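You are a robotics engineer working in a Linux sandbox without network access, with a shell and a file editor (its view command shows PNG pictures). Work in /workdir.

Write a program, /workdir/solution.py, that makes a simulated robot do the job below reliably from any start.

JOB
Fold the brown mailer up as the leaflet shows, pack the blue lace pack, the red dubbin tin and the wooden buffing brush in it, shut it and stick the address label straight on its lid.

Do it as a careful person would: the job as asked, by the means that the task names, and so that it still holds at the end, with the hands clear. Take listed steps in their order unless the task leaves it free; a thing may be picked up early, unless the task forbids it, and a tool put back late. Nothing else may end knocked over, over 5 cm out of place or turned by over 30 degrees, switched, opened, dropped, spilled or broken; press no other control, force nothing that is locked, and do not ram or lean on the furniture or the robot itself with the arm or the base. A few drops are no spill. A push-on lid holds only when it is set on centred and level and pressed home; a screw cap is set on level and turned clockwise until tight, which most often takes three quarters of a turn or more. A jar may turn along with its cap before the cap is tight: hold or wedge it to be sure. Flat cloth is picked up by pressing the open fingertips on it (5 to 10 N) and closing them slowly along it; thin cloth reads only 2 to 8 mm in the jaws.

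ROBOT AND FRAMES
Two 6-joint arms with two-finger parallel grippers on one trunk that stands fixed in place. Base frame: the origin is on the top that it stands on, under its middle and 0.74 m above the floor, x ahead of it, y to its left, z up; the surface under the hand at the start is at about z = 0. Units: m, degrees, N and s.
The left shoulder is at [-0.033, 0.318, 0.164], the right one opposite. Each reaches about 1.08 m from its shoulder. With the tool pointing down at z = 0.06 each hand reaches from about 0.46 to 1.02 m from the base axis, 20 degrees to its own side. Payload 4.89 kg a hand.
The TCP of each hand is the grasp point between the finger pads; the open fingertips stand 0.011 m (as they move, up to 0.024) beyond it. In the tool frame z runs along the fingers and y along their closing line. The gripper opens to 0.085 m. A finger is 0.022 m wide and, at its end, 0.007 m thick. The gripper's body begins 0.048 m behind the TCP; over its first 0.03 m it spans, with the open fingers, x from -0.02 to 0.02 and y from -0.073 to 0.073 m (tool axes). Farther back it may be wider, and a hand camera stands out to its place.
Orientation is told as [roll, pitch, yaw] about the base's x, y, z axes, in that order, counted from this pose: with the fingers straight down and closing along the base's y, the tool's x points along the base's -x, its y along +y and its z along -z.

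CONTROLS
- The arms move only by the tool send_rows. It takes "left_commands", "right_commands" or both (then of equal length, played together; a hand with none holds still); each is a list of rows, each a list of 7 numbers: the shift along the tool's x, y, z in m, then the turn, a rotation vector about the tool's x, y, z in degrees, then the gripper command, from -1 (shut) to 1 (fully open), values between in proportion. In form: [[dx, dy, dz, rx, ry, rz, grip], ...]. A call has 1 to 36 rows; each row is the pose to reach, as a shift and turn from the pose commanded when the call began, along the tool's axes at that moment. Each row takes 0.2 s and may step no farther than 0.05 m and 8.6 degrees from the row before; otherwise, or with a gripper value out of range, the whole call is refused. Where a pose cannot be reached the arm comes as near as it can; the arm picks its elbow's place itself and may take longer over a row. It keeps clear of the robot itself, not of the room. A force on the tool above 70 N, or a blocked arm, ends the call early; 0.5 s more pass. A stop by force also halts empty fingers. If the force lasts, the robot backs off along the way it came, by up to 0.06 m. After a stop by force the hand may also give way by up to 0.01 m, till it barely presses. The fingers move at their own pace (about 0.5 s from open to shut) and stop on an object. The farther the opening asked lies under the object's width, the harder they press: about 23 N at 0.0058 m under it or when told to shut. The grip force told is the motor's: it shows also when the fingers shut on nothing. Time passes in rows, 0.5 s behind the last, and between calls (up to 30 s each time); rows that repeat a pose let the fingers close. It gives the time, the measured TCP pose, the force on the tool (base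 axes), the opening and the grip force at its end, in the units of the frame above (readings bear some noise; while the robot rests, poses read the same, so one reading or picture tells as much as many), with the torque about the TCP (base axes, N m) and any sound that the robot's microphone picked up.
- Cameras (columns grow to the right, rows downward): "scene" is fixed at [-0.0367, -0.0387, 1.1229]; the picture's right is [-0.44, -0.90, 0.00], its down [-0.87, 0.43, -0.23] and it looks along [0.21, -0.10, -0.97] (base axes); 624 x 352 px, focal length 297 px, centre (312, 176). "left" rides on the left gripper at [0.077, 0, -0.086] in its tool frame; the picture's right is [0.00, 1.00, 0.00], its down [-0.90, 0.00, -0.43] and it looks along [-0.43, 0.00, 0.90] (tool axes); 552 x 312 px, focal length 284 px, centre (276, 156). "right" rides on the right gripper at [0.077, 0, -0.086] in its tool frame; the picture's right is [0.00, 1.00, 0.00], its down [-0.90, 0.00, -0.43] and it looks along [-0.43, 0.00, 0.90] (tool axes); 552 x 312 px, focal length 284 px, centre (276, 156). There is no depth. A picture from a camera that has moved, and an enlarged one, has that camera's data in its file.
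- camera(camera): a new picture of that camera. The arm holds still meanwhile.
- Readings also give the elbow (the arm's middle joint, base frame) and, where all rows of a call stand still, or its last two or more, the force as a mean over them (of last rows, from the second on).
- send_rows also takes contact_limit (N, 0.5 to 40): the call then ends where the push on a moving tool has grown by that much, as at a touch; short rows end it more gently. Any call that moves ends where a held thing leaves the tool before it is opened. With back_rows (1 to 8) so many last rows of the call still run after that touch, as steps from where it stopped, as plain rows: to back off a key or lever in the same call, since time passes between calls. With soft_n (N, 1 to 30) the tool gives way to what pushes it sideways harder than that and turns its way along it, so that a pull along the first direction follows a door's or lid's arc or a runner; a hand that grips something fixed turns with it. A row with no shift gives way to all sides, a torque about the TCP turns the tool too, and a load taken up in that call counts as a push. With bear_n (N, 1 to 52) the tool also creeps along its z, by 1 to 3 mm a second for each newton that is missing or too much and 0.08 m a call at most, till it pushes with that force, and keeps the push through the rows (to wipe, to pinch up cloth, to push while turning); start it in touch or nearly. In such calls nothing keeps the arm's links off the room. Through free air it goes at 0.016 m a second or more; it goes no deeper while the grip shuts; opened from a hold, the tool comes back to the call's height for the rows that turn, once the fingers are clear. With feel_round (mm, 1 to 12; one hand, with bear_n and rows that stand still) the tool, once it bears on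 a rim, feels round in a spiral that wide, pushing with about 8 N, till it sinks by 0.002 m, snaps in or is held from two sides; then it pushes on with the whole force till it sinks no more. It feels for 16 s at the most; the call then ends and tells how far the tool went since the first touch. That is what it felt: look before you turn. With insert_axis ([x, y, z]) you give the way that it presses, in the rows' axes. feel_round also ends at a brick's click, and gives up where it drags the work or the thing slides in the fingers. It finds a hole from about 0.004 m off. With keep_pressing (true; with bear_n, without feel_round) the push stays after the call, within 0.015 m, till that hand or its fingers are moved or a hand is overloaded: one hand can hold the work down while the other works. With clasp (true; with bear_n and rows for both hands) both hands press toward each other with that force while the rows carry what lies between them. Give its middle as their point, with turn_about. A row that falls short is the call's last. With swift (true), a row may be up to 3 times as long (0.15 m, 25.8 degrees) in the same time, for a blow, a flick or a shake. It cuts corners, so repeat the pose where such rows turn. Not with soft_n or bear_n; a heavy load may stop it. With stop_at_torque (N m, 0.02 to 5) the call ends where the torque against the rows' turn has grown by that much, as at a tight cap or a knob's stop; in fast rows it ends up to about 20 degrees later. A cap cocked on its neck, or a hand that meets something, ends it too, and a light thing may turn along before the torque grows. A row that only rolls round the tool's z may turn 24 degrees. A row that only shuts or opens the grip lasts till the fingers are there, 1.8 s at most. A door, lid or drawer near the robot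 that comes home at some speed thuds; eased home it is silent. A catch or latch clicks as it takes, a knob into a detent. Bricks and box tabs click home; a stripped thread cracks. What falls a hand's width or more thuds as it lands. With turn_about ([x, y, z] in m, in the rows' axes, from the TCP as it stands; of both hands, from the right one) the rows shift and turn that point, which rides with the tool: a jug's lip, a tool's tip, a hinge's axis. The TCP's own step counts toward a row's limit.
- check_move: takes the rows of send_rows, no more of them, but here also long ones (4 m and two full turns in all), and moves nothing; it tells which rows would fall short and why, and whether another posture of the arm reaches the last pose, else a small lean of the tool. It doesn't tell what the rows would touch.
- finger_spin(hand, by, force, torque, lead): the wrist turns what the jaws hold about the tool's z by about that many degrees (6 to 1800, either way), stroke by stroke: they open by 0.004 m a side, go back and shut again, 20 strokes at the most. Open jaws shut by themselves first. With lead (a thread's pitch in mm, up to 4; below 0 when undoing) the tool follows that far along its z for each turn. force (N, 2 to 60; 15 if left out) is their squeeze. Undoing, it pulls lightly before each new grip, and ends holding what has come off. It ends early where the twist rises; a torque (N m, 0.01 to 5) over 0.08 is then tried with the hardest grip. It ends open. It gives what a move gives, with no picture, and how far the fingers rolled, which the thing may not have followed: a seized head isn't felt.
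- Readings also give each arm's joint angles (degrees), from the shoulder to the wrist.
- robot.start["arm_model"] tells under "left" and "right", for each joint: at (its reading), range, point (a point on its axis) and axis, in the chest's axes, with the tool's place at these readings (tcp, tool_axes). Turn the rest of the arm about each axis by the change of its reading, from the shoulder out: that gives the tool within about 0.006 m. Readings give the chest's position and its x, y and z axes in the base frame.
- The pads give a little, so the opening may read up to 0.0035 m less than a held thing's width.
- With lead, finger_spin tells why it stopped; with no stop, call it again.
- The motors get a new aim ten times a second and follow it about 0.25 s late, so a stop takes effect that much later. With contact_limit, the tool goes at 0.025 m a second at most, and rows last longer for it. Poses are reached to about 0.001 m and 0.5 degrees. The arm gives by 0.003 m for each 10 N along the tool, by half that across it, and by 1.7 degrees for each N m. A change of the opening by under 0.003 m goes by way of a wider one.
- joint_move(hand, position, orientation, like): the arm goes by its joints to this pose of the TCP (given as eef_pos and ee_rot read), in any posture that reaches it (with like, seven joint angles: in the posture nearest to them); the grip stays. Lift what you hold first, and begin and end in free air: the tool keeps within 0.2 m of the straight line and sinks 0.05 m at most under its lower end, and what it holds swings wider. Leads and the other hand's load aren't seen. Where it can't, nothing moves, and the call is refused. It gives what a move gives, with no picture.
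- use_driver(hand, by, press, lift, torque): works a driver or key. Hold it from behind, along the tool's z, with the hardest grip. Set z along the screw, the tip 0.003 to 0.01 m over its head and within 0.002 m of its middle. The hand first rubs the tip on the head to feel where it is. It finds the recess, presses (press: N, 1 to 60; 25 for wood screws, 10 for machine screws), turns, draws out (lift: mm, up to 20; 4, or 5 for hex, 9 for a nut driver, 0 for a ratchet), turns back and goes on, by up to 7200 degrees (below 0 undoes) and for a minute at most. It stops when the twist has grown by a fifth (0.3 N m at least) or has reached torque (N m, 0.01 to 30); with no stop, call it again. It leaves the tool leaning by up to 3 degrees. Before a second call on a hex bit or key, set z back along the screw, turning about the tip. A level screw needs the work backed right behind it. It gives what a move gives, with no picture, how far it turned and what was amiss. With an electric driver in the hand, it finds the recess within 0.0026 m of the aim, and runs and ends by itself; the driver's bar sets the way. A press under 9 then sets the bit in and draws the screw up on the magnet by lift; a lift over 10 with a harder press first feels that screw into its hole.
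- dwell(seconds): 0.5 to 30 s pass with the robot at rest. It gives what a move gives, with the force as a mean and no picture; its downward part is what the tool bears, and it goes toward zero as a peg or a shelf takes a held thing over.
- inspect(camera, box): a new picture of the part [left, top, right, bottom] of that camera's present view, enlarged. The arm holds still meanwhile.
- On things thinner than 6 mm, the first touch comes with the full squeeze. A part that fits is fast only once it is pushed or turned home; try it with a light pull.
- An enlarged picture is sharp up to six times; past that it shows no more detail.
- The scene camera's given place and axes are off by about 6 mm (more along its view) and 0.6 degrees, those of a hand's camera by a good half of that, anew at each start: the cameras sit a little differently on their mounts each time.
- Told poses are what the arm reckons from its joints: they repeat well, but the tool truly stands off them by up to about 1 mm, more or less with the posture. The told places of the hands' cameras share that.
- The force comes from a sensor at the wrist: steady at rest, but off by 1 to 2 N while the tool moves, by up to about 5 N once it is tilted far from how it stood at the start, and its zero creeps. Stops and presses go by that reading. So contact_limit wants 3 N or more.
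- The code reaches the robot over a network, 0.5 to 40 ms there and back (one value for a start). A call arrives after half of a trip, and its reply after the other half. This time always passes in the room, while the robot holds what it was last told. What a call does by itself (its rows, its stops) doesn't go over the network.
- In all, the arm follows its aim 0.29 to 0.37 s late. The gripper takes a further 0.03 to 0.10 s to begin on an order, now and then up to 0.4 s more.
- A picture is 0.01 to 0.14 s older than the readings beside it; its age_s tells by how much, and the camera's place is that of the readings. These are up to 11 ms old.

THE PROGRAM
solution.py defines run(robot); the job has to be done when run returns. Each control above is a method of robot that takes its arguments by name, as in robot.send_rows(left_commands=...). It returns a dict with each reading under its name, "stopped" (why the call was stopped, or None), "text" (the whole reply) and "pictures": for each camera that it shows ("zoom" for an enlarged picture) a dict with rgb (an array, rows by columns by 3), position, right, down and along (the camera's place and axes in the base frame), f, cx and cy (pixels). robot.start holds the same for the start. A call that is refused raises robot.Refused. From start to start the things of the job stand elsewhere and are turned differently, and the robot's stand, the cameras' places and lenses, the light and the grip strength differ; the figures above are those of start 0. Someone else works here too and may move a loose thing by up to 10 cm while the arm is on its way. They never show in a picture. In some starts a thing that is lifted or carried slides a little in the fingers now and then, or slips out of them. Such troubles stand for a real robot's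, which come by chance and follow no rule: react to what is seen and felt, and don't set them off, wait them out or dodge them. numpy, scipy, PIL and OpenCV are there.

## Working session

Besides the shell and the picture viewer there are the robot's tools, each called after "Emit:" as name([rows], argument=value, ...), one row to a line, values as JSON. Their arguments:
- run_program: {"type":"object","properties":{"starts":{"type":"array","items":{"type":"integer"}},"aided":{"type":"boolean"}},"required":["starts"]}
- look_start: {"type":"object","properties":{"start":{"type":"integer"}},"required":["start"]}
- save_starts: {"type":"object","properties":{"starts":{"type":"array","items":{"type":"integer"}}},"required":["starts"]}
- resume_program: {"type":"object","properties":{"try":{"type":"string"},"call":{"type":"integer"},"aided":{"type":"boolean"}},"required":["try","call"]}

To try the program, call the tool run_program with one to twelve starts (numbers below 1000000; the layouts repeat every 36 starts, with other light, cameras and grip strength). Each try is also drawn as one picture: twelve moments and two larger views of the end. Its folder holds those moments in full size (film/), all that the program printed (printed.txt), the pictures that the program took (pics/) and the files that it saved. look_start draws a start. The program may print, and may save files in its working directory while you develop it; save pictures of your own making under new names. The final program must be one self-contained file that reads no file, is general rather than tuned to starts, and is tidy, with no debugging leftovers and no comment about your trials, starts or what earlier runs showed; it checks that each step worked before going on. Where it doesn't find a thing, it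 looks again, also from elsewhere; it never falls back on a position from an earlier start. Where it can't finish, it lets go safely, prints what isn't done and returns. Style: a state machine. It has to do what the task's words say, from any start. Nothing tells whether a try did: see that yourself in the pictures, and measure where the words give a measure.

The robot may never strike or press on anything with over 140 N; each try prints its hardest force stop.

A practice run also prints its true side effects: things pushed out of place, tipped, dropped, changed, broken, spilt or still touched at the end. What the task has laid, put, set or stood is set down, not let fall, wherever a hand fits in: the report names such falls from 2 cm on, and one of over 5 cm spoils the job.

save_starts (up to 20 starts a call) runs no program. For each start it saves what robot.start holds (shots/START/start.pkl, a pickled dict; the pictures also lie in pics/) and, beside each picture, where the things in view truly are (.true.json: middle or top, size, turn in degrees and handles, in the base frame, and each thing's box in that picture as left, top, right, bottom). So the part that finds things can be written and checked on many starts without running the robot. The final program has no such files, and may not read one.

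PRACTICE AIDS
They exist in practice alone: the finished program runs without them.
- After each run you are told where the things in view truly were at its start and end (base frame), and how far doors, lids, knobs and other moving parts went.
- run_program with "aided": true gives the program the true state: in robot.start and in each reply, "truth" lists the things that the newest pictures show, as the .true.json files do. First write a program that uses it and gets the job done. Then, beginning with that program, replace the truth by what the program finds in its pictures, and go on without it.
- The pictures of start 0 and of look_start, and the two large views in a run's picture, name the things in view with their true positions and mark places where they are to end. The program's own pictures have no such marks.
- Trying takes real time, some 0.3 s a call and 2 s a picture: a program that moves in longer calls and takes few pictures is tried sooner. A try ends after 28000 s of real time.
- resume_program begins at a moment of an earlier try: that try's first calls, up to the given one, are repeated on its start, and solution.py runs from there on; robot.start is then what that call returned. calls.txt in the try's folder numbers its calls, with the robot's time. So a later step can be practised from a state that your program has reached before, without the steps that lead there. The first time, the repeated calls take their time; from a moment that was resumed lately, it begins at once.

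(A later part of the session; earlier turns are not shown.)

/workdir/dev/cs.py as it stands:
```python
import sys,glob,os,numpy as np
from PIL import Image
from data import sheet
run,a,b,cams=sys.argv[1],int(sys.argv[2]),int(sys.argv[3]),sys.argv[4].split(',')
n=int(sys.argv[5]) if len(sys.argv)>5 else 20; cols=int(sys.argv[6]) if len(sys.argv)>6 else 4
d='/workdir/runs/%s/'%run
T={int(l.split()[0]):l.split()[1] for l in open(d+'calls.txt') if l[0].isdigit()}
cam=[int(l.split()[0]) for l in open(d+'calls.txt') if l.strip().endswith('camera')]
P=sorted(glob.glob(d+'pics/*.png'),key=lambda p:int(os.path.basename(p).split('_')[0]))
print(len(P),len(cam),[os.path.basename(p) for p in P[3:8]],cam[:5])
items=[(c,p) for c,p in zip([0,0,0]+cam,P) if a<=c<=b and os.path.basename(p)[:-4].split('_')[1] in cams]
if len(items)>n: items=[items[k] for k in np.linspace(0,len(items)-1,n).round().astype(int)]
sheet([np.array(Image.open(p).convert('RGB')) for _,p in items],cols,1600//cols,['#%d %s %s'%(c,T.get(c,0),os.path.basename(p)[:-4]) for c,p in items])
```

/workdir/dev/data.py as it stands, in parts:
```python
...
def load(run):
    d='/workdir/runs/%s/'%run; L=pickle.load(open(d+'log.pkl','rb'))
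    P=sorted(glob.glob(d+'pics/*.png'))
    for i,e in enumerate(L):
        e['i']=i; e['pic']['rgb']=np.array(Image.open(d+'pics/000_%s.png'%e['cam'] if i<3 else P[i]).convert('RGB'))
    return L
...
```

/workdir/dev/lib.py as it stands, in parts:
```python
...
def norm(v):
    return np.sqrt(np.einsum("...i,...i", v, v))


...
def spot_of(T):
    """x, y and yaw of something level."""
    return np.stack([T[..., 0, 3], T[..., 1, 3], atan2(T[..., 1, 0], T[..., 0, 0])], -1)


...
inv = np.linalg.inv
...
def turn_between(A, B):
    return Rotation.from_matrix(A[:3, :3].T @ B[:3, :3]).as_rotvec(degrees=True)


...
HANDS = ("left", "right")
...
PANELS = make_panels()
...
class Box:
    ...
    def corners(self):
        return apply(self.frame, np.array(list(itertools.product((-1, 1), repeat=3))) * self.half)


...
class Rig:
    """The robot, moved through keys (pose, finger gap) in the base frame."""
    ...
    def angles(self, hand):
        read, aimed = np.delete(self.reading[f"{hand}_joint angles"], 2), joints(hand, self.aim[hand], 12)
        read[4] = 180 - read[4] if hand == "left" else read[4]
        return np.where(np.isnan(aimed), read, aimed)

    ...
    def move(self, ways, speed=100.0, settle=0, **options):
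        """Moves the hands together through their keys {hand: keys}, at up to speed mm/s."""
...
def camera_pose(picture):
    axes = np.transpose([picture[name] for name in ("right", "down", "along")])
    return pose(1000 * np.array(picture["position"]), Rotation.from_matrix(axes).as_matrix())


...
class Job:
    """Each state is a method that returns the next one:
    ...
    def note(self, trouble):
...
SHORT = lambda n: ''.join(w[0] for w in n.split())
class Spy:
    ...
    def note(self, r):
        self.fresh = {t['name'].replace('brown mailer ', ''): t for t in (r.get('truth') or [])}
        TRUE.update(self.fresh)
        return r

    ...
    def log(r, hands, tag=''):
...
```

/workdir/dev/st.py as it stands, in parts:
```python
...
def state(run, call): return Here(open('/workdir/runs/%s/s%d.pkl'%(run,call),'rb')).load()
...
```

View /workdir/pics/m.png

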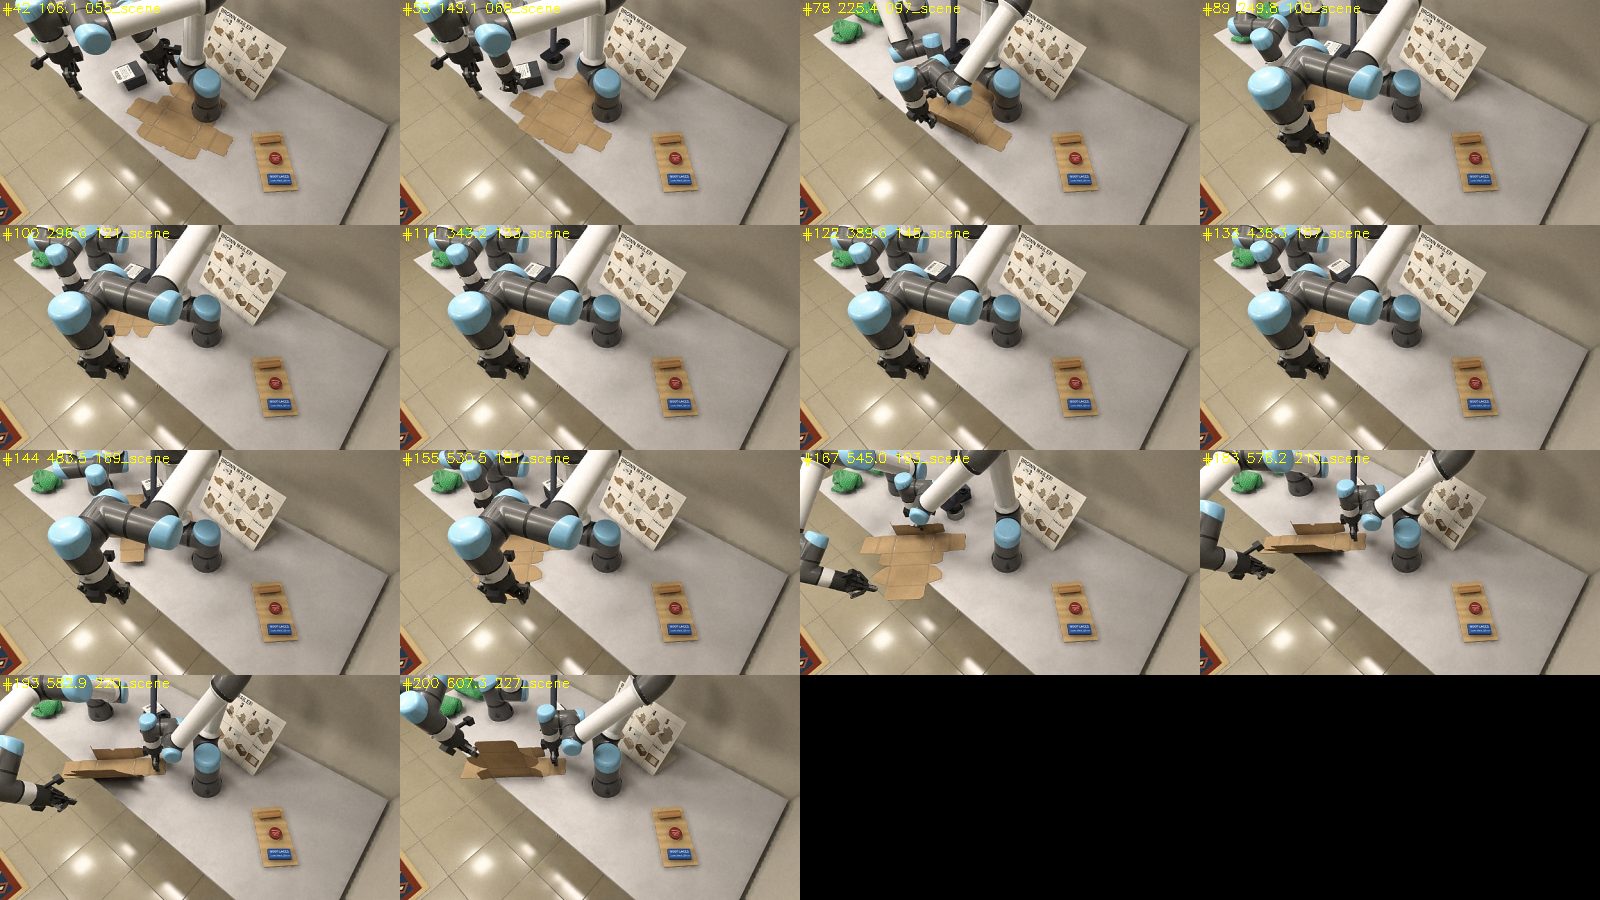

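```bash
cd /workdir/dev; sed -n 1,75p fake.py | cut -c1-200; ls ../shots | tr '\n' ' ' | head -c 600
```

```text
"""Kinematic stand-in.  fake.py [-v] layouts : -v renders pictures and uses the real Eyes."""
import sys,pickle,time,traceback
import lib
from lib import *
from layouts import layout
def world_of(n):
    T,(table,walls)=layout(n); TRUE.clear(); TRUE.update(T); w=Room(); w.table,w.walls=table,walls; fill_room(w); return w
class Fake:
    Refused=ValueError
    def __init__(s,n): s.start=pickle.load(open('/workdir/shots/%d/start.pkl'%n,'rb')); s.t=0; s.w=world_of(n); s.pics=0; s.mount=None
    def check_move(s,**k): return {}
    def draw(s,p,T):
        s.pics+=1; w=s.w; im=np.zeros(p['rgb'].shape,np.uint8); im[:]=(150,145,125); I=inv(T)
        def poly(P,c):
            L=apply(I,along_outline(np.array(P,float),8)); L=L[L[:,2]>12]
            if len(L)>2: cv2.fillPoly(im,[np.int32(16*(p['f']*L[:,:2]/L[:,2:]+(p['cx']-.5,p['cy']-.5)))],c,shift=4)
        (x0,y0),(x1,y1)=w.table; poly([(x0,y0,0),(x1,y0,0),(x1,y1,0),(x0,y1,0)],(190,190,190))
        S=lambda n:spot_of(w.frames[n]); A=[]
        for f in FIGURES['board'].faces(S('board')): poly(f,(180,155,112))
        lf=w.frames['leaflet']@LEAFLET_FACE
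        A.append([(FIGURES['leaflet'].faces(S('leaflet'))[0],(215,213,202))]+[(apply(lf@pose((x,y,0)),slab(oblong(55,50),0,0)[0]),(170,140,105)) for x in range(-162,163,81) for y in (65,195)])
        A.append([(f,(80,83,88)) for f in FEEDER_BODY.faces(S('feeder'))]+[(FIGURES['feeder'].faces(S('feeder'))[0],(235,236,238))]*('label' not in w.folds))
        M=[(f,(182,157,120)) for f in (lambda g:g.faces([*spot_of(w.mailer),*[w.folds.get(k,0) for k in g.loose]]))(MailerFigure(w.folds,w.folds))]
        for n,c in zip(GOODS,((40,70,140),(140,50,48),(180,135,88))):
            F=[(f,c) for f in goods_figure(n,w.frames[n][2,3]).faces(S(n))]
            if n not in w.folds: A.append(F)
            elif 'lid' not in w.folds: M+=F
        if 'label' in w.folds: M.append((STUCK_LABEL.faces(spot_of(w.mailer@pose(LABEL_AT)))[0],(235,236,238)))
        for k,G in sorted(enumerate([M]+A),key=lambda a:-1e9 if a[0]==0 and not w.folds else -norm(a[1][0][0].mean(0)-T[:3,3])):
            for f,c in G: poly(f,c)
        return dict(p,rgb=im,position=T[:3,3]/1000,right=T[:3,0],down=T[:3,1],along=T[:3,2])
    def camera(s,camera): return dict(pictures={camera:s.draw(s.start['pictures'][camera],s.eyes.carrier(camera)@s.eyes.mounts[camera])})
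class FRig(Rig):
    def at(s,h): return s.aim[h] if hasattr(s,'aim') else Rig.at(s,h)
    def send(s,rows,**o):
        s.robot.t+=0.5+0.2*max(map(len,rows.values())); s.reading=dict(s.reading)
        for h,k in rows.items():
            if k: s.aim[h],s.gap[h]=k[-1]
    def opening(s,h): return max(s.gap[h],34) if hasattr(s,'gap') else 85
    def travel(s,*a,**k): s.last=a; Rig.travel(s,*a,**k)
    def dwell(s,t): s.robot.t+=t
    heard=property(lambda s:'click',lambda s,v:0)
    def squeeze(s,h): return 20
    def force(s,h): return np.zeros(3)
    def press(s,h,on,f): s.move({h:[on]})
class FEyes:
    def __init__(s,rig,room): s.room,s.w=room,rig.robot.w
    def survey(s): s.room.table,s.room.walls=s.w.table,s.w.walls; fill_room(s.room)
    find_mailer=check_mailer=find_thing=look_at=check_feeder=lambda *a,**k:0
    sees_in_place=sees_ears_in=sees_packed=lambda *a:True
    find_stuck_label=lambda s:(0,0,0)
    def sees_folded(s,r): s.room.angles.update(r); return True
VISION='-v' in sys.argv
lib.Rig=FRig
if not VISION: lib.Eyes=FEyes
def one(n):
    R=Fake(n); w=R.w
    if VISION: R.start['pictures']={c:R.draw(p,camera_pose(p)) for c,p in R.start['pictures'].items()}
    j=Job(R); R.eyes=j.eyes; out='%d:'%n; t0=time.process_time(); state=j.survey
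    while state and state!=j.finish:
        name=state.__name__; haul=j.haul
        if name=='drag': out+=' %s%s%s'%(j.haul[0][0],'@' if 'push' in j.haul[1].legs else '_' if 'on' in j.haul[1].legs else '>',str(spot_of(j.haul[2][-1]).round().astype(int).tolist()).replace(' ','
        if state in j.steps.values(): out+=' %s%s%.0f'%(name[:2].upper(),j.way.hand[0],rate_step(j.room,[j.way.step],j.room.mailer[None],0)[0][0])
        if name=='verify':
            w.folds.update(j.way.step.result)
            for g in set(GOODS)&set(j.way.step.result): w.frames[g]=w.mailer@pose((*PACKED_AT[g],CARD))
        if name not in ('plan','verify'): out+='?'*bool(j.itinerary and j.itinerary[0][0] is None)+'*'*int((6-j.room.tight)/4)
        try: state=state()
        except Exception as e:
            out+=' FAIL %s %s'%(e,'/'.join('%s'%f.name for f in traceback.extract_tb(e.__traceback__)[1:6]))
            if not isinstance(e,Trouble): out+=traceback.format_exc()[-600:]
            pickle.dump((j.room,j.rig.aim,j.rig.gap,getattr(j.rig,'last',None),j.rig.loads),open('/tmp/fail%d.pkl'%n,'wb')); break
        if name=='plan' and '-i' in sys.argv and j.itinerary is not getattr(j,'it',None) and len(j.itinerary)>len(getattr(j,'it',[])): out+=str([None if a is None else a.round().astype(int).tolist() f
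        j.it=j.itinerary
        if name=='drag': w.mailer=haul[2][-1]
0 1 10 11 12 13 14 15 16 17 18 19 2 20 21 22 23 24 25 26 27 28 29 3 30 31 32 33 34 35 36 38 39 4 40 41 42 43 44 45 46 47 48 49 5 50 51 52 53 54 55 56 57 58 59 6 60 61 62 63 64 65 66 67 68 69 7 70 71 72 73 74 75 76 8 9 
```

```bash
cd /workdir; sed -n 1,255p src/f_sight.py; sed -n 288,390p src/f_sight.py
```

```text
# --------------------------------------------------------------------------
# Finding things in pictures
# --------------------------------------------------------------------------

def camera_pose(picture):
    axes = np.transpose([picture[name] for name in ("right", "down", "along")])
    return pose(1000 * np.array(picture["position"]), Rotation.from_matrix(axes).as_matrix())


def hidden(eye, points, balls, radii):
    """Which points a set of balls hides from the eye."""
    rays, balls = np.float32(points - eye), np.float32(balls - eye)
    reach = norm(rays)[:, None]
    ahead = rays @ balls.T / reach
    along = np.clip(ahead, 0, reach)
    return (along * (along - 2 * ahead) < np.float32(radii ** 2 - norm(balls) ** 2)).any(1)


def ramp(value, none, full):
    return np.clip((value - none) / (full - none), 0, 1)


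COLOURS = {
    "brown": lambda view, red, yellow, warmth: ramp(warmth, 3, 26) * ramp(view.logs[..., 2], 548, 535),
    "pale": lambda view, red, yellow, warmth: ramp(warmth, 24, 1),
    "orange": lambda view, red, yellow, warmth: ramp(red - 0.2 * yellow, 8, 19) * ramp(red, 50, 38),
    "red": lambda view, red, yellow, warmth: ramp(red - 0.6 * yellow, 8, 45),
    "blue": lambda view, red, yellow, warmth: ramp(warmth, -3, -40),
    "cream": lambda view, red, yellow, warmth: ramp(yellow, 0, 5),
    "grey": lambda view, red, yellow, warmth: ramp(np.hypot(cv2.blur(red, (5, 5)) / 2, cv2.blur(yellow, (5, 5))), 4.5, 1.5),
    "vivid": lambda view, red, yellow, warmth: ramp(np.hypot(red, yellow), 10, 25),
    "dark": lambda view, red, yellow, warmth: ramp(view.shade(), 25, 70) * ramp(np.hypot(red, yellow), 32, 20),
    "light": lambda view, red, yellow, warmth: ramp(view.shade(), 85, 5),
}


class Lens:
    """What is learnt of a camera: how it really sits on its mount, and the colour that it gives the grey table."""

    def __init__(self, name, picture):
        self.name, self.offset, self.white, self.balanced = name, np.eye(4), np.float32([2, 2]), False
        self.f, self.centre = picture["f"], np.array([picture["cx"], picture["cy"]]) - 0.5
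        self.spread = np.repeat((6.0, 0.6) if name == "scene" else (3.5, 0.35), 3)
        self.wobble = 12.0 if name == "scene" else 4.0  # how far off one picture's place may be

    def frames(self, local):
        """Which points, given in the camera's frame, are inside its picture."""
        return (self.f * np.abs(local[:, :2]) < self.centre * local[:, 2:]).all(1)

    def balance(self, views):
        """Finds the commonest near-grey between the robot's feet."""
        points = dots(range(-60, 340, 12), range(-480, 481, 12), 0)
        logs = np.vstack([sample(view.logs, view.pixels(points)[0][None])[0][view.sees(points)] for view in views])
        tints = -np.diff(logs[(logs.max(1) < 550) & (logs.min(1) > 460)])
        for reach in (16, 12, 8, 6, 4):
            near = norm(tints - self.white) < reach
            if near.sum() > 40:
                self.white, self.balanced = np.median(tints[near], 0), True


class View:
    """A picture, less the parts that the robot covers."""

    def __init__(self, lens, picture, balls, radii):
        self.lens, self.told = lens, camera_pose(picture)
        self.f, self.centre, self.colours = lens.f, lens.centre, {}
        self.logs = 100 * np.log(cv2.GaussianBlur(np.float32(picture["rgb"]), (0, 0), 0.7) + 8)
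        rows, columns = self.logs.shape[:2]
        v, u = np.mgrid[1.5:rows:4, 1.5:columns:4]
        rays = np.stack([u - self.centre[0], v - self.centre[1], 0 * u + self.f], -1).reshape(-1, 3)
        covered = hidden(np.zeros(3), 3000 / self.f * rays, apply(inv(self.told), balls), radii + 4).reshape(u.shape)
        self.open = np.float32(cv2.resize(np.float32(covered), (columns, rows)) == 0)
        if lens.name == "scene":  # dark housings stand close before it
            self.open *= 1 - cv2.dilate(cv2.erode(np.uint8(self.shade() > 50), np.ones((31, 31))), np.ones((41, 41)))

    def eye(self):
        return self.told @ self.lens.offset

    def pixels(self, points):
        """Where points show in the picture, and where they are in the camera's frame."""
        local = apply(inv(self.eye()), points)
        return self.centre + self.f * local[..., :2] / np.maximum(local[..., 2:], 10), local

    def sees(self, points):
        pixels, local = self.pixels(points)
        return (sample(self.open, pixels[None])[0] == 1) & (local[:, 2] > 30)

    def silhouette(self, faces):
        mask = np.zeros(self.open.shape, np.uint8)
        for face in faces:
            pixels, local = self.pixels(face)
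            if (local[:, 2] > 10).sum() > 2:
                cv2.fillPoly(mask, [np.int32(16 * pixels[local[:, 2] > 10])], 1, shift=4)
        return np.float32(mask)

    def tints(self):
        """Redness and yellowness against the table's grey, and the warmth of both, which is 30 for the card."""
        red, yellow = (self.logs[..., k] - self.logs[..., k + 1] - self.lens.white[k] for k in (0, 1))
        return red, yellow, 0.47 * red + 0.88 * yellow

    def shade(self):
        """How much darker than the light parts of the picture each pixel is."""
        return np.percentile(self.logs[::4, ::4, 2], 80) - self.logs[..., 2]

    def colour(self, name):
        """How much each pixel looks like this colour, from 0 to 1."""
        white, image = self.colours.get(name, (None, None))
        if white is not self.lens.white:
            white, image = self.colours[name] = self.lens.white, COLOURS[name](self, *self.tints())
        return image

    def flattened(self, image, corner, step, size):
        """An image of this view, laid on a level grid (rows along x) that begins at a corner."""
        inward = inv(self.eye())
        plane = np.column_stack([step * inward[:3, 1], step * inward[:3, 0], apply(inward, corner)])
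        to_pixels = np.array([(self.f, 0, self.centre[0]), (0, self.f, self.centre[1]), Z]) @ plane
        flat = cv2.warpPerspective(image, to_pixels, tuple(size[::-1]), flags=cv2.INTER_LINEAR | cv2.WARP_INVERSE_MAP)
        flat[np.add.outer(plane[2, 1] * np.arange(size[0]), plane[2, 0] * np.arange(size[1])) + plane[2, 2] < 30] = 0
        return flat


def sample(image, pixels):
    return cv2.remap(image, np.float32(pixels), None, cv2.INTER_LINEAR)


def slab(outline, low, high):
    """The faces of an upright prism."""
    under, over = (np.array([(x, y, z) for x, y, *_ in outline], float) for z in (low, high))
    return [over, under] + [np.array([under[k - 1], under[k], over[k], over[k - 1]]) for k in range(len(outline))]


def oblong(width, length):
    return [(x * width / 2, y * length / 2) for x, y in ((1, -1), (1, 1), (-1, 1), (-1, -1))]


def dots(xs, ys, z):
    return np.array([(x, y, z) for x in xs for y in ys], float)


class Figure:
    """The look of a rigid thing: faces whose outline parts its colour from the rest, and marks and
    blanks where that colour is and where it isn't. The thing itself may hide all but the share `shown`
    of them. Its state is its spot."""

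    def __init__(self, colour, faces, marks, blanks, period=360.0, edge_colour=None, shown=1.0):
        self.colour, self.edge_colour, self.period = colour, edge_colour or colour, period
        self.outlines = [along_outline(face, 6) for face in faces]
        self.marks, self.blanks, self.shown, self.tumbled = marks, blanks, shown, []
        self.least_share, self.shows_aslant_only = 0.36 if edge_colour else 0.55 * shown, shown < 0.5

    def faces(self, state):
        frame = lying(*state)
        return [apply(frame, outline) for outline in self.outlines]


class MailerFigure(Figure):
    """The mailer with its creases at these angles. Its state is its spot and the angles
    of the creases that are off the table and not locked by the folds made so far."""

    def __init__(self, angles, folds):
        self.angles, self.loose = dict(angles), {}
        locked = [f"{side} {name}" for side in SIDES if f"{side} inner wall" in folds for name in SIDE_PANELS]
        for name, (parent, _, _) in PANELS.items():
            if (name in angles or parent in self.loose) and name not in locked:
                self.loose[name] = 14 if name in angles and name != "lid" else 10
        if locked:
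            self.angles["front wall"], self.loose["front wall"] = 87, 3
        if "lid" in folds:
            self.angles["back wall"], self.loose = 90, {"front wall": 3, "back wall": 2, "lid": 6}
        poses = panel_poses(self.angles)
        marks = [apply(T, 0.85 * along_outline(PANELS[name][2], 45) + 0.15 * PANELS[name][2].mean(0))
                 for name, T in poses.items()]
        around = dots(range(-300, 301, 25), range(-175, 351, 25), 0)
        off = box_distance(mailer_boxes(np.eye(4), [angles]), around)
        super().__init__("brown", [outline for _, _, outline in PANELS.values()], np.vstack(marks),
                         around[(off > 14) & (off < 40)])
        self.skins = [(1,) if T[2, 2] == 1 else (1, -1) for T in poses.values()]

    def angles_at(self, state):
        return {**self.angles, **dict(zip(self.loose, state[3:]))}

    def faces(self, state):
        frame, poses = lying(*state[:3]), panel_poses(self.angles_at(state))
        return [apply(frame @ T, outline + skin * CARD / 2 * Z)
                for T, outline, skins in zip(poses.values(), self.outlines, self.skins) for skin in skins]


def slab_figure(colour, outline, low, high, border=8.0, period=180.0):
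    faces = slab(outline, low, high)[:1 if low == high else None]
    rim = along_outline(faces[0], 2 * border)
    inside, outside = (rim * (*(1 + s * border / np.max(outline, 0)), 1) for s in (-0.8, 1.5))
    return Figure(colour, faces, inside, outside, period)


@functools.cache
def goods_figure(name, level):
    """How one of the goods looks on this level, and how it may look after a fall."""
    width, length, height = GOODS[name]
    if name == "lace pack":
        upright, tumbled = slab_figure("blue", oblong(width, length), level, level + height), []
    elif name == "buffing brush":
        upright = slab_figure("orange", oblong(width, length), level + 8, level + height)
        tumbled = [slab_figure("orange", oblong(11, length), level, level + width, 5)]
    else:
        disc = width / 2 * np.array([heading(way) for way in range(0, 360, 12)])
        upright, on_rim = slab_figure("red", disc[:, :2], level + 9, level + height, period=1), disc[:, ::-1]
        tumbled = [Figure("red", [on_rim + (x, 0, level + width / 2) for x in (1, 9)],
                          on_rim[on_rim[:, 2] > 9] + (5, 0, level + width / 2), 1.5 * disc + (level + 30) * Z, shown=0.7),
                   Figure("red", slab(disc[:, :2], level, level + 8), disc + (level + 4) * Z,
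                          np.vstack([1.4 * disc, 0.5 * disc + height * Z]) + level * Z, period=1, shown=0.3)]
    upright.tumbled = tumbled
    return upright


FIGURES = {
    "mailer": MailerFigure({}, {}),
    "leaflet": Figure("brown", [apply(LEAFLET_FACE @ pose(151.5 * Y), slab(oblong(420, 303), 0, 0)[0])],
                      apply(LEAFLET_FACE, dots(range(-162, 163, 81), (65, 195), 0)),
                      apply(LEAFLET_FACE, dots(range(-162, 163, 54), (15, 145, 255), 0)), edge_colour="cream"),
    "board": slab_figure("brown", oblong(140, 270), 0, BOARD_TOP, 14),
    "feeder": Figure("dark", slab(oblong(*LABEL), 0, FEEDER_TOP)[:1],
                     np.vstack([dots(range(-50, 51, 25), (55, 85), FEEDER_TOP), dots((-55, 55), (-5, 15, 35), FEEDER_TOP)]),
                     dots((-41, -14, 14, 41), (-10, 14, 38), FEEDER_TOP), edge_colour="light"),
    **{name: goods_figure(name, BOARD_TOP) for name in GOODS},
}
FEEDER_BODY = Figure("dark", slab(np.add(oblong(120, 110), (0, 40)), 0, FEEDER_TOP), FIGURES["feeder"].marks, None)
STUCK_LABEL = slab_figure("pale", oblong(*LABEL), LABEL_AT[2], LABEL_AT[2], 5)
ROUGH = np.array([10.0, 10.0, 6.0])  # how far off a spot may be before it is fitted


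def mosaic(views, votes, corner, step, size):
    """The mean of the views' votes (value times weight, weight) on a level grid, and their weight."""
    total = sum(view.flattened(vote, corner, step, size) for view, vote in zip(views, votes))
    return total[..., 0] / (total[..., 1] + 0.1), total[..., 1]


def colour_votes(views, colour):
    return [np.dstack([(2 * view.colour(colour) - 1) * view.open, view.open]) for view in views]


def table_extent(views):
    """The lowest and highest x and y at which the views show the grey table, or the robot stands on it."""
    corner, step, extent = np.array([-800.0, -1600.0]), 5, np.array([(-20.0, -490.0), (130.0, 490.0)])
    if views:
        votes = [vote * (view.logs.max(2, keepdims=True) < 552) for view, vote in zip(views, colour_votes(views, "grey"))]
        grey = np.uint8(mosaic(views, votes, (*corner, 0), step, (360, 640))[0] > 0.1)
        grey = cv2.morphologyEx(grey, cv2.MORPH_OPEN, np.ones((9, 9)))
        for axis in (0, 1):
            span = [*extent[:, axis], *(corner[axis] + step * np.flatnonzero(grey.sum(1 - axis) * step > 160))]
            extent[:, axis] = min(span), max(span)
    return extent


    for yaw in np.arange(0, figure.period, min(150 / reach, 8)):
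        places = np.minimum(np.int32(np.round((points @ rot(Z, yaw).T)[:, :2] / step + 0.5)) + reach, 2 * reach)
        score = np.zeros(cells, np.float32)
        for (i, j), level, weight in zip(places, level_of, weights):
            cv2.scaleAdd(maps[level][i:i + cells[0], j:j + cells[1]], weight / 2, score, score)
        yaws[score > best], best = yaw, np.maximum(best, score)
    peaks = np.argwhere(best == ndimage.maximum_filter(best, 5))
    peaks = peaks[np.argsort(-best[tuple(peaks.T)])[:4]]
    return [(np.append(low + step * peak, yaws[tuple(peak)]), best[tuple(peak)]) for peak in peaks]


TAPS = np.arange(-14, 15)


def find_edges(view, image, faces, reach):
    """Looks across a figure's outline for the edge of its colour, up to `reach` away. Returns the outline's points
    in view (their numbers, places in the camera's frame, normals) and the edge's offsets in pixels, or NaN."""
    pixels, local = view.pixels(np.vstack(faces))
    ahead = view.pixels(np.vstack([np.roll(face, -1, 0) for face in faces]))[0] - pixels
    behind = pixels - view.pixels(np.vstack([np.roll(face, 1, 0) for face in faces]))[0]
    normals = ahead[:, ::-1] * (1, -1) / (norm(ahead)[:, None] + 1e-9)
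    sides = sample(view.silhouette(faces), pixels[:, None] + normals[:, None] * np.array([-3, -1.6, 1.6, 3])[:, None])
    outward = np.round(sides) @ (1, 1, -1, -1) / 2
    straight = (ahead * behind).sum(1) > 0.8 * norm(ahead) * norm(behind)
    rows = np.flatnonzero((np.abs(outward) == 1) & straight & (local[:, 2] > 30) & (norm(ahead) > 0.7))
    normals, stride = normals[rows] * outward[rows, None], np.maximum(reach * view.f / local[rows, 2] / 10, 0.6)
    if not len(rows):
        return rows, local[rows], normals, stride
    across = pixels[rows, None] + (stride[:, None] * normals)[:, None] * TAPS[:, None]
    profile, seen = sample(image, across), sample(view.open, across) == 1
    contrast = ndimage.correlate1d(profile, np.array([1, 1, 1, 1, 0, -1, -1, -1, -1]) / 4, mode="nearest")
    contrast *= ndimage.minimum_filter1d(seen, 7, mode="constant")
    peak = (contrast - 0.012 * np.abs(TAPS)).argmax(1)
    slope = np.maximum(-np.diff(profile), 0) ** 2 * (np.abs(TAPS[1:] - 0.5 - TAPS[peak, None]) < 3)
    offsets = stride * (slope @ (TAPS[1:] - 0.5)) / (slope.sum(1) + 1e-9)
    offsets[contrast[np.arange(len(rows)), peak] < 0.33] = np.nan
    kept = seen[:, np.abs(TAPS) <= 4].all(1)
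    return rows[kept], local[rows[kept]], normals[kept], offsets[kept]


class Fit:
    """A figure's state, fitted to the edges in some views from a guess that is good to about `spread`.
    `error` is what remains of that, and `shares` tells for each view how much of the outline was found in place."""

    def __init__(self, figure, views, guess, spread, reaches=(24, 16, 10, 6, 4, 3), lenses=()):
        self.figure, self.views, self.state, size = figure, views, np.array(guess, float), len(guess)
        spreads = np.concatenate([spread, *(lens.spread for lens in lenses), *([view.lens.wobble] * 3 for view in views)])
        images, gone = [view.colour(figure.edge_colour) for view in views], np.zeros(len(spreads))
        self.radius = norm(figure.marks[:, :2] - figure.marks[:, :2].mean(0)).max()
        for reach in np.minimum(reaches, 4 + self.radius / 5):
            faces = figure.faces(self.state)
            motions = np.stack([np.vstack(figure.faces(self.state + nudge)) - np.vstack(faces)
                                for nudge in 0.01 * np.eye(size)], -1) / 0.01
            parts = []
            for k, (view, image) in enumerate(zip(views, images)):
                rows, local, normals, offsets = find_edges(view, image, faces, reach)
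                across = np.column_stack([normals, -(normals * local[:, :2]).sum(1) / local[:, 2]])
                slopes = np.zeros((len(rows), len(spreads)))
                slopes[:, :size] = np.einsum("ni,nij->nj", across @ view.eye()[:3, :3].T, motions[rows])
                if view.lens in lenses:
                    first = size + 6 * lenses.index(view.lens)
                    slopes[:, first:first + 6] = -np.hstack([across, np.radians(np.cross(local, across))])
                first = size + 6 * len(lenses) + 3 * k
                slopes[:, first:first + 3] = -across
                pixel = local[:, 2] / view.f
                parts.append((slopes, offsets * pixel, np.hypot(0.7, 0.5 * pixel), np.full(len(rows), k)))
            slopes, offsets, noise, view_of = map(np.concatenate, zip(*parts))
            found, offsets = np.isfinite(offsets), np.nan_to_num(offsets)
            misses = offsets
            for tolerance in np.geomspace(reach, 0.3, 7):
                weights = found / (1 + (misses / (noise + tolerance)) ** 2) ** 2 / (2.5 * noise) ** 2
                firmness = (slopes.T * weights) @ slopes + np.diag(spreads ** -2.0)
                change = np.linalg.solve(firmness, slopes.T @ (weights * offsets) - gone / spreads ** 2)
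                misses = offsets - slopes @ change
            gone[:size + 6 * len(lenses)] += change[:size + 6 * len(lenses)]
            self.state += change[:size]
            for lens, shift in zip(lenses, change[size:size + 6 * len(lenses)].reshape(-1, 6)):
                lens.offset = lens.offset @ pose(shift[:3], Rotation.from_rotvec(shift[3:], degrees=True).as_matrix())
        good = found & (np.abs(misses) < 2.5 * noise)
        self.error = np.sqrt(np.diag(inv(firmness)))[:size]
        self.counts = np.bincount(view_of, minlength=len(views))
        self.shares = np.bincount(view_of, good, len(views)) / np.maximum(self.counts, 1)
        self.share = good.sum() / max(len(good), 12)

    def is_sure(self):
        """Whether both the outline and the colour are where they should be."""
        marks = apply(lying(*self.state[:3]), self.figure.marks)
        tones = np.concatenate([sample(view.colour(self.figure.colour), view.pixels(marks)[0][None])[0][view.sees(marks)]
                                for view in self.views])
        return self.share > self.figure.least_share and tones.sum() > 0.4 * self.figure.shown * len(tones)

    def doubt(self):
        """How far off its spot may still be."""
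        return norm(self.error[:3] * (1, 1, min(self.radius, 150) / 60 * (self.figure.period > 1)))

    def lead_over(self, other):
        """By how many pixels it agrees better with the views than another fit does. Only the full colour counts for it."""
        mine, theirs = (fit.figure.faces(fit.state) for fit in (self, other))
        return sum(((2 * ramp(view.colour(self.figure.colour), 0.55, 0.95) - 1) * view.open
                    * (view.silhouette(mine) - view.silhouette(theirs))).sum() for view in self.views)
```

Emit:
save_starts(starts=[255,258,261,263])

```text
shots/255: start.pkl, pics/000_scene.true.json, pics/000_right.true.json, pics/000_left.true.json
shots/258: start.pkl, pics/000_scene.true.json, pics/000_right.true.json, pics/000_left.true.json
shots/261: start.pkl, pics/000_scene.true.json, pics/000_right.true.json, pics/000_left.true.json
shots/263: start.pkl, pics/000_scene.true.json, pics/000_right.true.json, pics/000_left.true.json
```

```bash
cd /workdir/dev; cat > replay.py <<'E'
"""replay.py RUN [-c] : runs the program kinematically on a run's pictures, dumping states to /tmp/rp/RUN/."""
import sys,pickle,time,traceback,glob,os,json,importlib.util
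from PIL import Image
import lib
from lib import *
def pictures(run):
    d='/workdir/runs/%s/'%run
    cam=[int(l.split()[0]) for l in open(d+'calls.txt') if l.strip().endswith('camera')]
    P=sorted(glob.glob(d+'pics/*.png'),key=lambda p:int(os.path.basename(p).split('_')[0]))
    return [(c,os.path.basename(p)[:-4].split('_')[1],p) for c,p in zip(cam,P[3:])]
def picture(p): return dict(json.load(open(p[:-4]+'.json')),rgb=np.array(Image.open(p).convert('RGB')))
class Diverged(BaseException): pass
class Re:
    Refused=ValueError
    def __init__(s,run):
        s.start=pickle.load(open('/workdir/shots/%s/start.pkl'%run.split('start')[1],'rb')); s.P=pictures(run); s.k=0; s.call=0; s.log=[]
    def check_move(s,**k): return {}
    def camera(s,camera):
        for k in range(s.k,min(s.k+6,len(s.P))):
            c,name,p=s.P[k]
            if name!=camera: continue
            pic=picture(p)
            if name in HANDS:
                T=camera_pose(pic)@inv(s.eyes.mounts[name]); A=s.eyes.rig.aim[name]
                off=norm(T[:3,3]-A[:3,3])
                if off>25 or norm(turn_between(T,A))>8: continue
            if k>s.k: print('   skipped',[x[:2] for x in s.P[s.k:k]])
            s.k,s.call=k+1,c
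            s.log.append(dict(call=c,cam=name,path=p,aim=dict(s.eyes.rig.aim),gap=dict(s.eyes.rig.gap),tag='/'.join(f.name for f in traceback.extract_stack()[-7:-2] if '<' not in f.name)))
            return dict(pictures={name:pic})
        raise Diverged('%s wanted; next %s'%(camera,[x[:2] for x in s.P[s.k:s.k+4]]))
class FRig(Rig):
    def at(s,h): return s.aim[h] if hasattr(s,'aim') else Rig.at(s,h)
    def send(s,rows,**o):
        s.reading=dict(s.reading)
        for h,k in rows.items():
            if k: s.aim[h],s.gap[h]=k[-1]
    def opening(s,h): return max(s.gap[h],34) if hasattr(s,'gap') else 85
    def dwell(s,t): pass
    heard=property(lambda s:'click',lambda s,v:0)
    def squeeze(s,h): return 20
    def force(s,h): return np.zeros(3)
    def press(s,h,on,f): s.move({h:[on]})
def V(v): return ','.join('%.0f'%x for x in v)
if __name__=='__main__':
    run=sys.argv[1]; lib.Rig=FRig; R=Re(run); j=Job(R); R.eyes=j.eyes; state=j.survey; d='/tmp/rp/%s/'%run; os.makedirs(d,exist_ok=True)
    while state and state!=j.finish:
        name=state.__name__; out='#%d %s'%(R.call,name); room=j.room
        if name=='drag': out+=' %s%s to %s'%(j.haul[0][0],'@' if 'push' in j.haul[1].legs else '_' if 'on' in j.haul[1].legs else '>',V(spot_of(j.haul[2][-1])))
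        elif j.way and name not in('plan','verify'): out+=' '+j.way.hand[0]
        pickle.dump(dict(room=room,lenses=j.eyes.lenses,mounts=j.eyes.mounts,aim=j.rig.aim,gap=j.rig.gap,state=name,k=R.k,job={k:getattr(j,k) for k in('itinerary','way','haul','hauls_made','setbacks')}),open(d+'%d_%s.pkl'%(R.call,name),'wb'))
        try: state=state()
        except Trouble as e: out+=' !!%s'%e; j.note(e); state=j.recover
        except Diverged as e: print(out,'DIVERGED',e); break
        if name=='survey': out+=' table %s walls %s '%(V(room.table.ravel()),V(room.walls.ravel()))+' '.join('%s@%s'%(n,V(spot_of(b.frame))) for n,b in room.blocks.items() if 'clut' not in n)+str([V(b.corners().min(0)[:2])+'..'+V(b.corners().max(0)[:2]) for n,b in room.blocks.items() if 'clut' in n])
        if name in('plan','verify','survey'): out+=' @'+V(spot_of(room.mailer))
        if name=='verify': out+=' '+' '.join('%s=%.0f'%(SHORT(n),a) for n,a in room.angles.items() if n in PANELS)
        print(out,flush=True)
    pickle.dump(R.log,open(d+'log.pkl','wb'))
E
export OMP_NUM_THREADS=1; (timeout 200 python replay.py 095_start255 > /tmp/r255.txt 2>&1; timeout 200 python replay.py 095_start263 > /tmp/r263.txt 2>&1) & (timeout 150 python replay.py 095_start261 > /tmp/r261.txt 2>&1; timeout 200 python replay.py 095_start258 > /tmp/r258.txt 2>&1); wait; for n in 255 261 263 258; do echo == $n; cut -c1-420 /tmp/r$n.txt | head -50; done
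```

```text
== 255
#0 survey table -415,-870,390,1120 walls -440,-895,1000,1145 leaflet@-291,372,81 board@80,806,134 feeder@-325,1051,90 label@-285,1051,90 lace pack@145,869,41 dubbin tin@77,810,-5 buffing brush@17,744,47['-55,-860..115,-630', '165,-860..355,-620'] @214,370,104
#43 plan @214,369,104
#43 drag r_ to 253,248,101
#46 plan @251,278,101
#55 front_wall l
#64 verify @250,279,101 fw=88 rfe=-15 lfe=9
== 261
#0 survey DIVERGED left wanted; next [(8, 'left'), (11, 'left'), (13, 'right'), (15, 'right')]
== 263
#0 survey table -420,-1315,395,525 walls -445,-1340,1000,550 leaflet@-298,-199,92 board@200,194,16 feeder@182,-574,83 label@222,-579,83 lace pack@174,279,102 dubbin tin@195,192,-9 buffing brush@225,107,110['190,-1305..310,-1235'] @183,-243,114
#36 plan @183,-243,114
#36 front_wall l
#44 verify @182,-243,113 fw=88 rfe=-15 lfe=-17
#59 plan @182,-243,113
#59 drag r> to 262,-223,-103
#62 plan @264,-223,-103
#69 lift_lid r
#78 verify @263,-223,-103 fw=88 rfe=10 lfe=-16 bw=57 l=0 tf=1 rbe=-0 rlw=-1 lbe=0 llw=-1
#87 plan @263,-223,-103
#87 back_wall r
#96 verify @263,-223,-103 fw=81 rfe=20 lfe=-17 bw=86 l=-8 tf=3 rbe=-15 rlw=8 lbe=-15 llw=-2
#105 plan @263,-223,-103
#105 drag l> to 303,-203,-115
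#109 plan @304,-203,-115
#117 ears l
#125 verify @300,-204,-115 fw=88 rfe=9 lfe=85 bw=75 l=-1 tf=23 rbe=-19 rlw=-1 lbe=85 llw=-3
#137 plan @301,-204,-115
#139 side l
#147 latch l
#147 verify !!the step 'side' did not work @300,-205,-115 fw=88 rfe=9 lfe=88 bw=81 l=2 tf=32 rbe=-17 rlw=-1 lbe=88 llw=1 low=50 lwt=49 liw=56
#185 recover
#185 plan @300,-205,-115
#187 drag r> to 300,-145,-115
#192 plan @301,-145,-116
#200 side l
#209 latch l
#209 verify !!the step 'side' did not work @302,-145,-115 fw=88 rfe=-14 lfe=86 bw=81 l=2 tf=-0 rbe=-18 rlw=-1 lbe=89 llw=1 low=50 lwt=49 liw=59
#241 recover
#241 plan @301,-145,-115
#243 drag r> to 321,-125,-115
#248 plan @322,-125,-116
#256 side l
#265 latch l
#265 verify !!the step 'side' did not work @322,-126,-116 fw=88 rfe=-14 lfe=82 bw=81 l=2 tf=1 rbe=-18 rlw=-1 lbe=87 llw=1 low=51 lwt=36 liw=71
#297 recover
#297 plan @322,-126,-116
#299 drag r> to 322,-106,-116
#304 plan DIVERGED right wanted; next [(312, 'right'), (316, 'left'), (317, 'right'), (320, 'left')]
== 258
#0 survey table -90,-1020,720,970 walls -1000,-1045,745,995 leaflet@614,-275,-94 board@105,-721,153 feeder@156,66,-79 label@117,58,-79 lace pack@146,-641,59 dubbin tin@101,-718,-6 buffing brush@64,-801,67['-70,730..100,950', '140,730..340,950'] @169,-241,130
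#44 plan @170,-241,130
#44 drag l_ to 213,-291,127
#48 plan @204,-281,126
#57 drag l_ to 220,-287,126
#61 plan @217,-286,125
#70 drag r@ to 296,-297,95
#74 plan @293,-294,95
#81 front_wall l
#89 verify @294,-296,95 fw=87 rfe=-13 lfe=-14
#103 plan @294,-296,95
#103 drag r> to 354,-216,83
#107 plan @354,-216,83
#115 lift_lid r
#123 verify @354,-219,84 fw=86 rfe=-14 lfe=-14 bw=52 l=11 tf=1 rbe=-0 rlw=2 lbe=0 llw=-11
#141 plan @354,-219,84
#141 drag r> to 354,-119,72
#145 plan @354,-118,72
#153 back_wall r
#162 verify @354,-119,72 fw=68 rfe=-13 lfe=-13 bw=88 l=17 tf=-3 rbe=-16 rlw=0 lbe=-15 llw=-20
#171 plan @354,-119,72
#171 drag r> to 394,181,72
#174 plan @395,183,72
#182 ears l
#192 verify @396,182,72 fw=88 rfe=85 lfe=-11 bw=78 l=11 tf=-6 rbe=85 rlw=7 lbe=-21 llw=-22
#204 plan @396,182,72
#206 drag r> to 436,282,-96
#210 plan @436,285,-96
#219 ears l
#228 verify @436,281,-96 fw=88 rfe=89 lfe=85 bw=75 l=9 tf=-4 rbe=83 rlw=-1 lbe=85 llw=-21
#238 plan @436,282,-96
#240 side l
#248 latch l
#248 verify @435,284,-96 fw=89 rfe=88 lfe=90 bw=84 l=9 tf=5 rbe=83 rlw=-1 lbe=90 llw=-11 low=90 lwt=90 liw=90
#268 plan @435,284,-96
#268 side r
#276 latch r
#276 verify @438,282,-97 fw=88 rfe=90 lfe=90 bw=85 l=8 tf=5 rbe=90 rlw=-0 lbe=90 llw=-11 low=90 lwt=90 liw=90 row=90 rwt=90 riw=90
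#297 plan @437,282,-96
#297 drag r> to 437,282,-72
#301 plan @438,282,-73
#309 pick r
#319 stow r
#327 verify @438,283,-73 fw=90 rfe=90 lfe=90 bw=86 l=7 tf=-0 rbe=90 rlw=-6 lbe=90 llw=-12 low=90 lwt=90 liw=90 row=90 rwt=90 riw=90
#333 plan @438,284,-73
#334 pick r
#346 stow r
#354 verify @439,283,-73 fw=89 rfe=90 lfe=90 bw=89 l=4 tf=-0 rbe=90 rlw=-4 lbe=90 llw=-12 low=90 lwt=90 liw=90 row=90 rwt=90 riw=90
#360 plan @439,283,-73
#361 pick r
```

```bash
cd /workdir/dev; tail -n +51 /tmp/r258.txt | cut -c1-150; python cs.py 095_start263 137 185 left,right,scene 16 4
```

```text
#372 stow r
#381 verify @438,283,-73 fw=89 rfe=90 lfe=90 bw=88 l=7 tf=-6 rbe=90 rlw=-4 lbe=90 llw=-15 low=90 lwt=90 liw=90 row=90 rwt=90 riw=90
163 160 ['003_left.png', '007_left.png', '011_right.png', '013_right.png', '017_right.png'] [2, 5, 8, 10, 13]
```

View /workdir/pics/m.png

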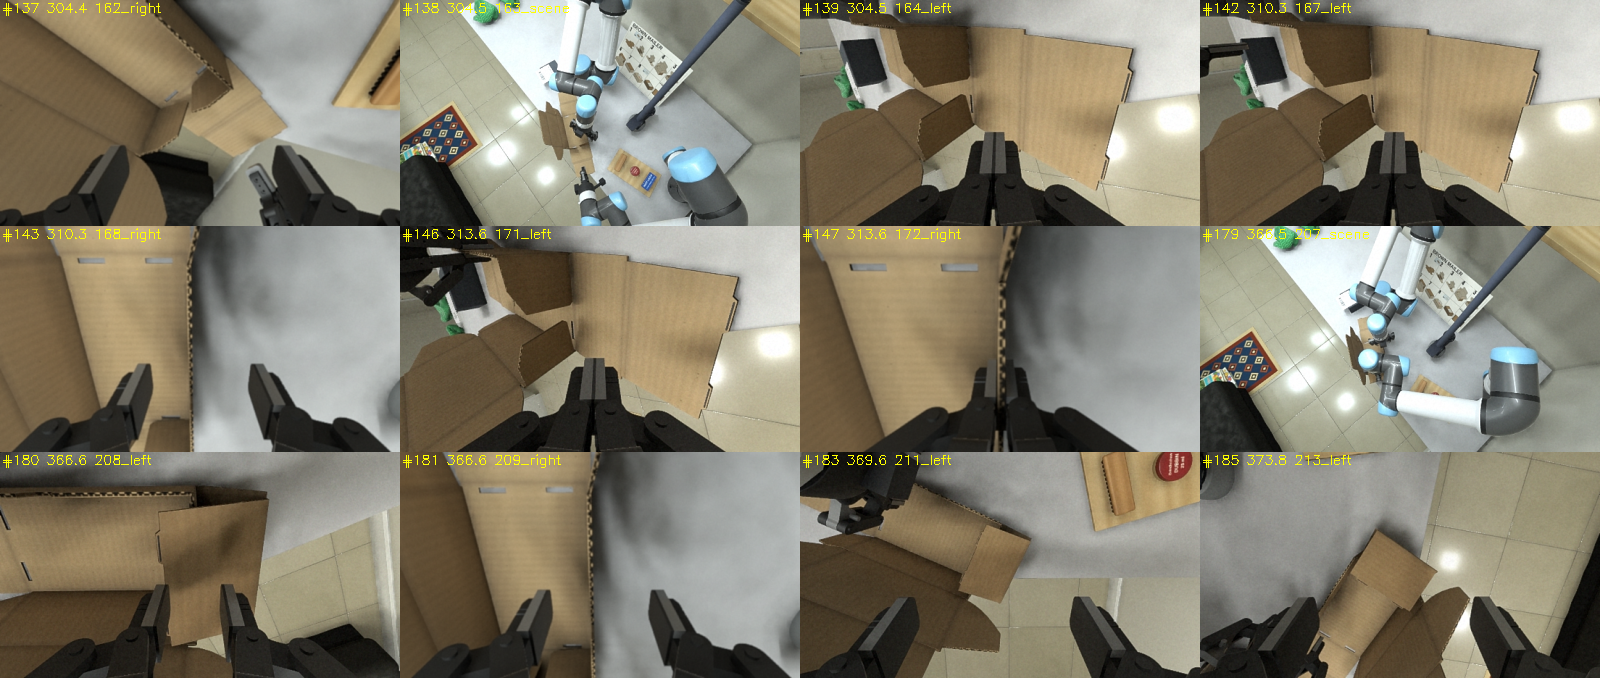

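```bash
cd /workdir/dev; awk '$4!="send_rows" && $4!="camera"' ../runs/095_start258/calls.txt | tail -14 | tr '\n' ';'; python cs.py 095_start258 428 490 left,right,scene 20 4
```

```text
163 376.0 s check_move;165 394.7 s dwell;193 442.7 s check_move;229 510.3 s check_move;249 539.1 s check_move;277 583.4 s check_move;398 810.8 s check_move;400 819.3 s dwell;432 859.6 s check_move;434 868.1 s dwell;456 894.0 s check_move;460 902.0 s dwell;476 932.8 s dwell;489 955.8 s check_move;221 218 ['002_left.png', '005_left.png', '007_left.png', '010_left.png', '016_left.png'] [2, 4, 6, 8, 12]
```

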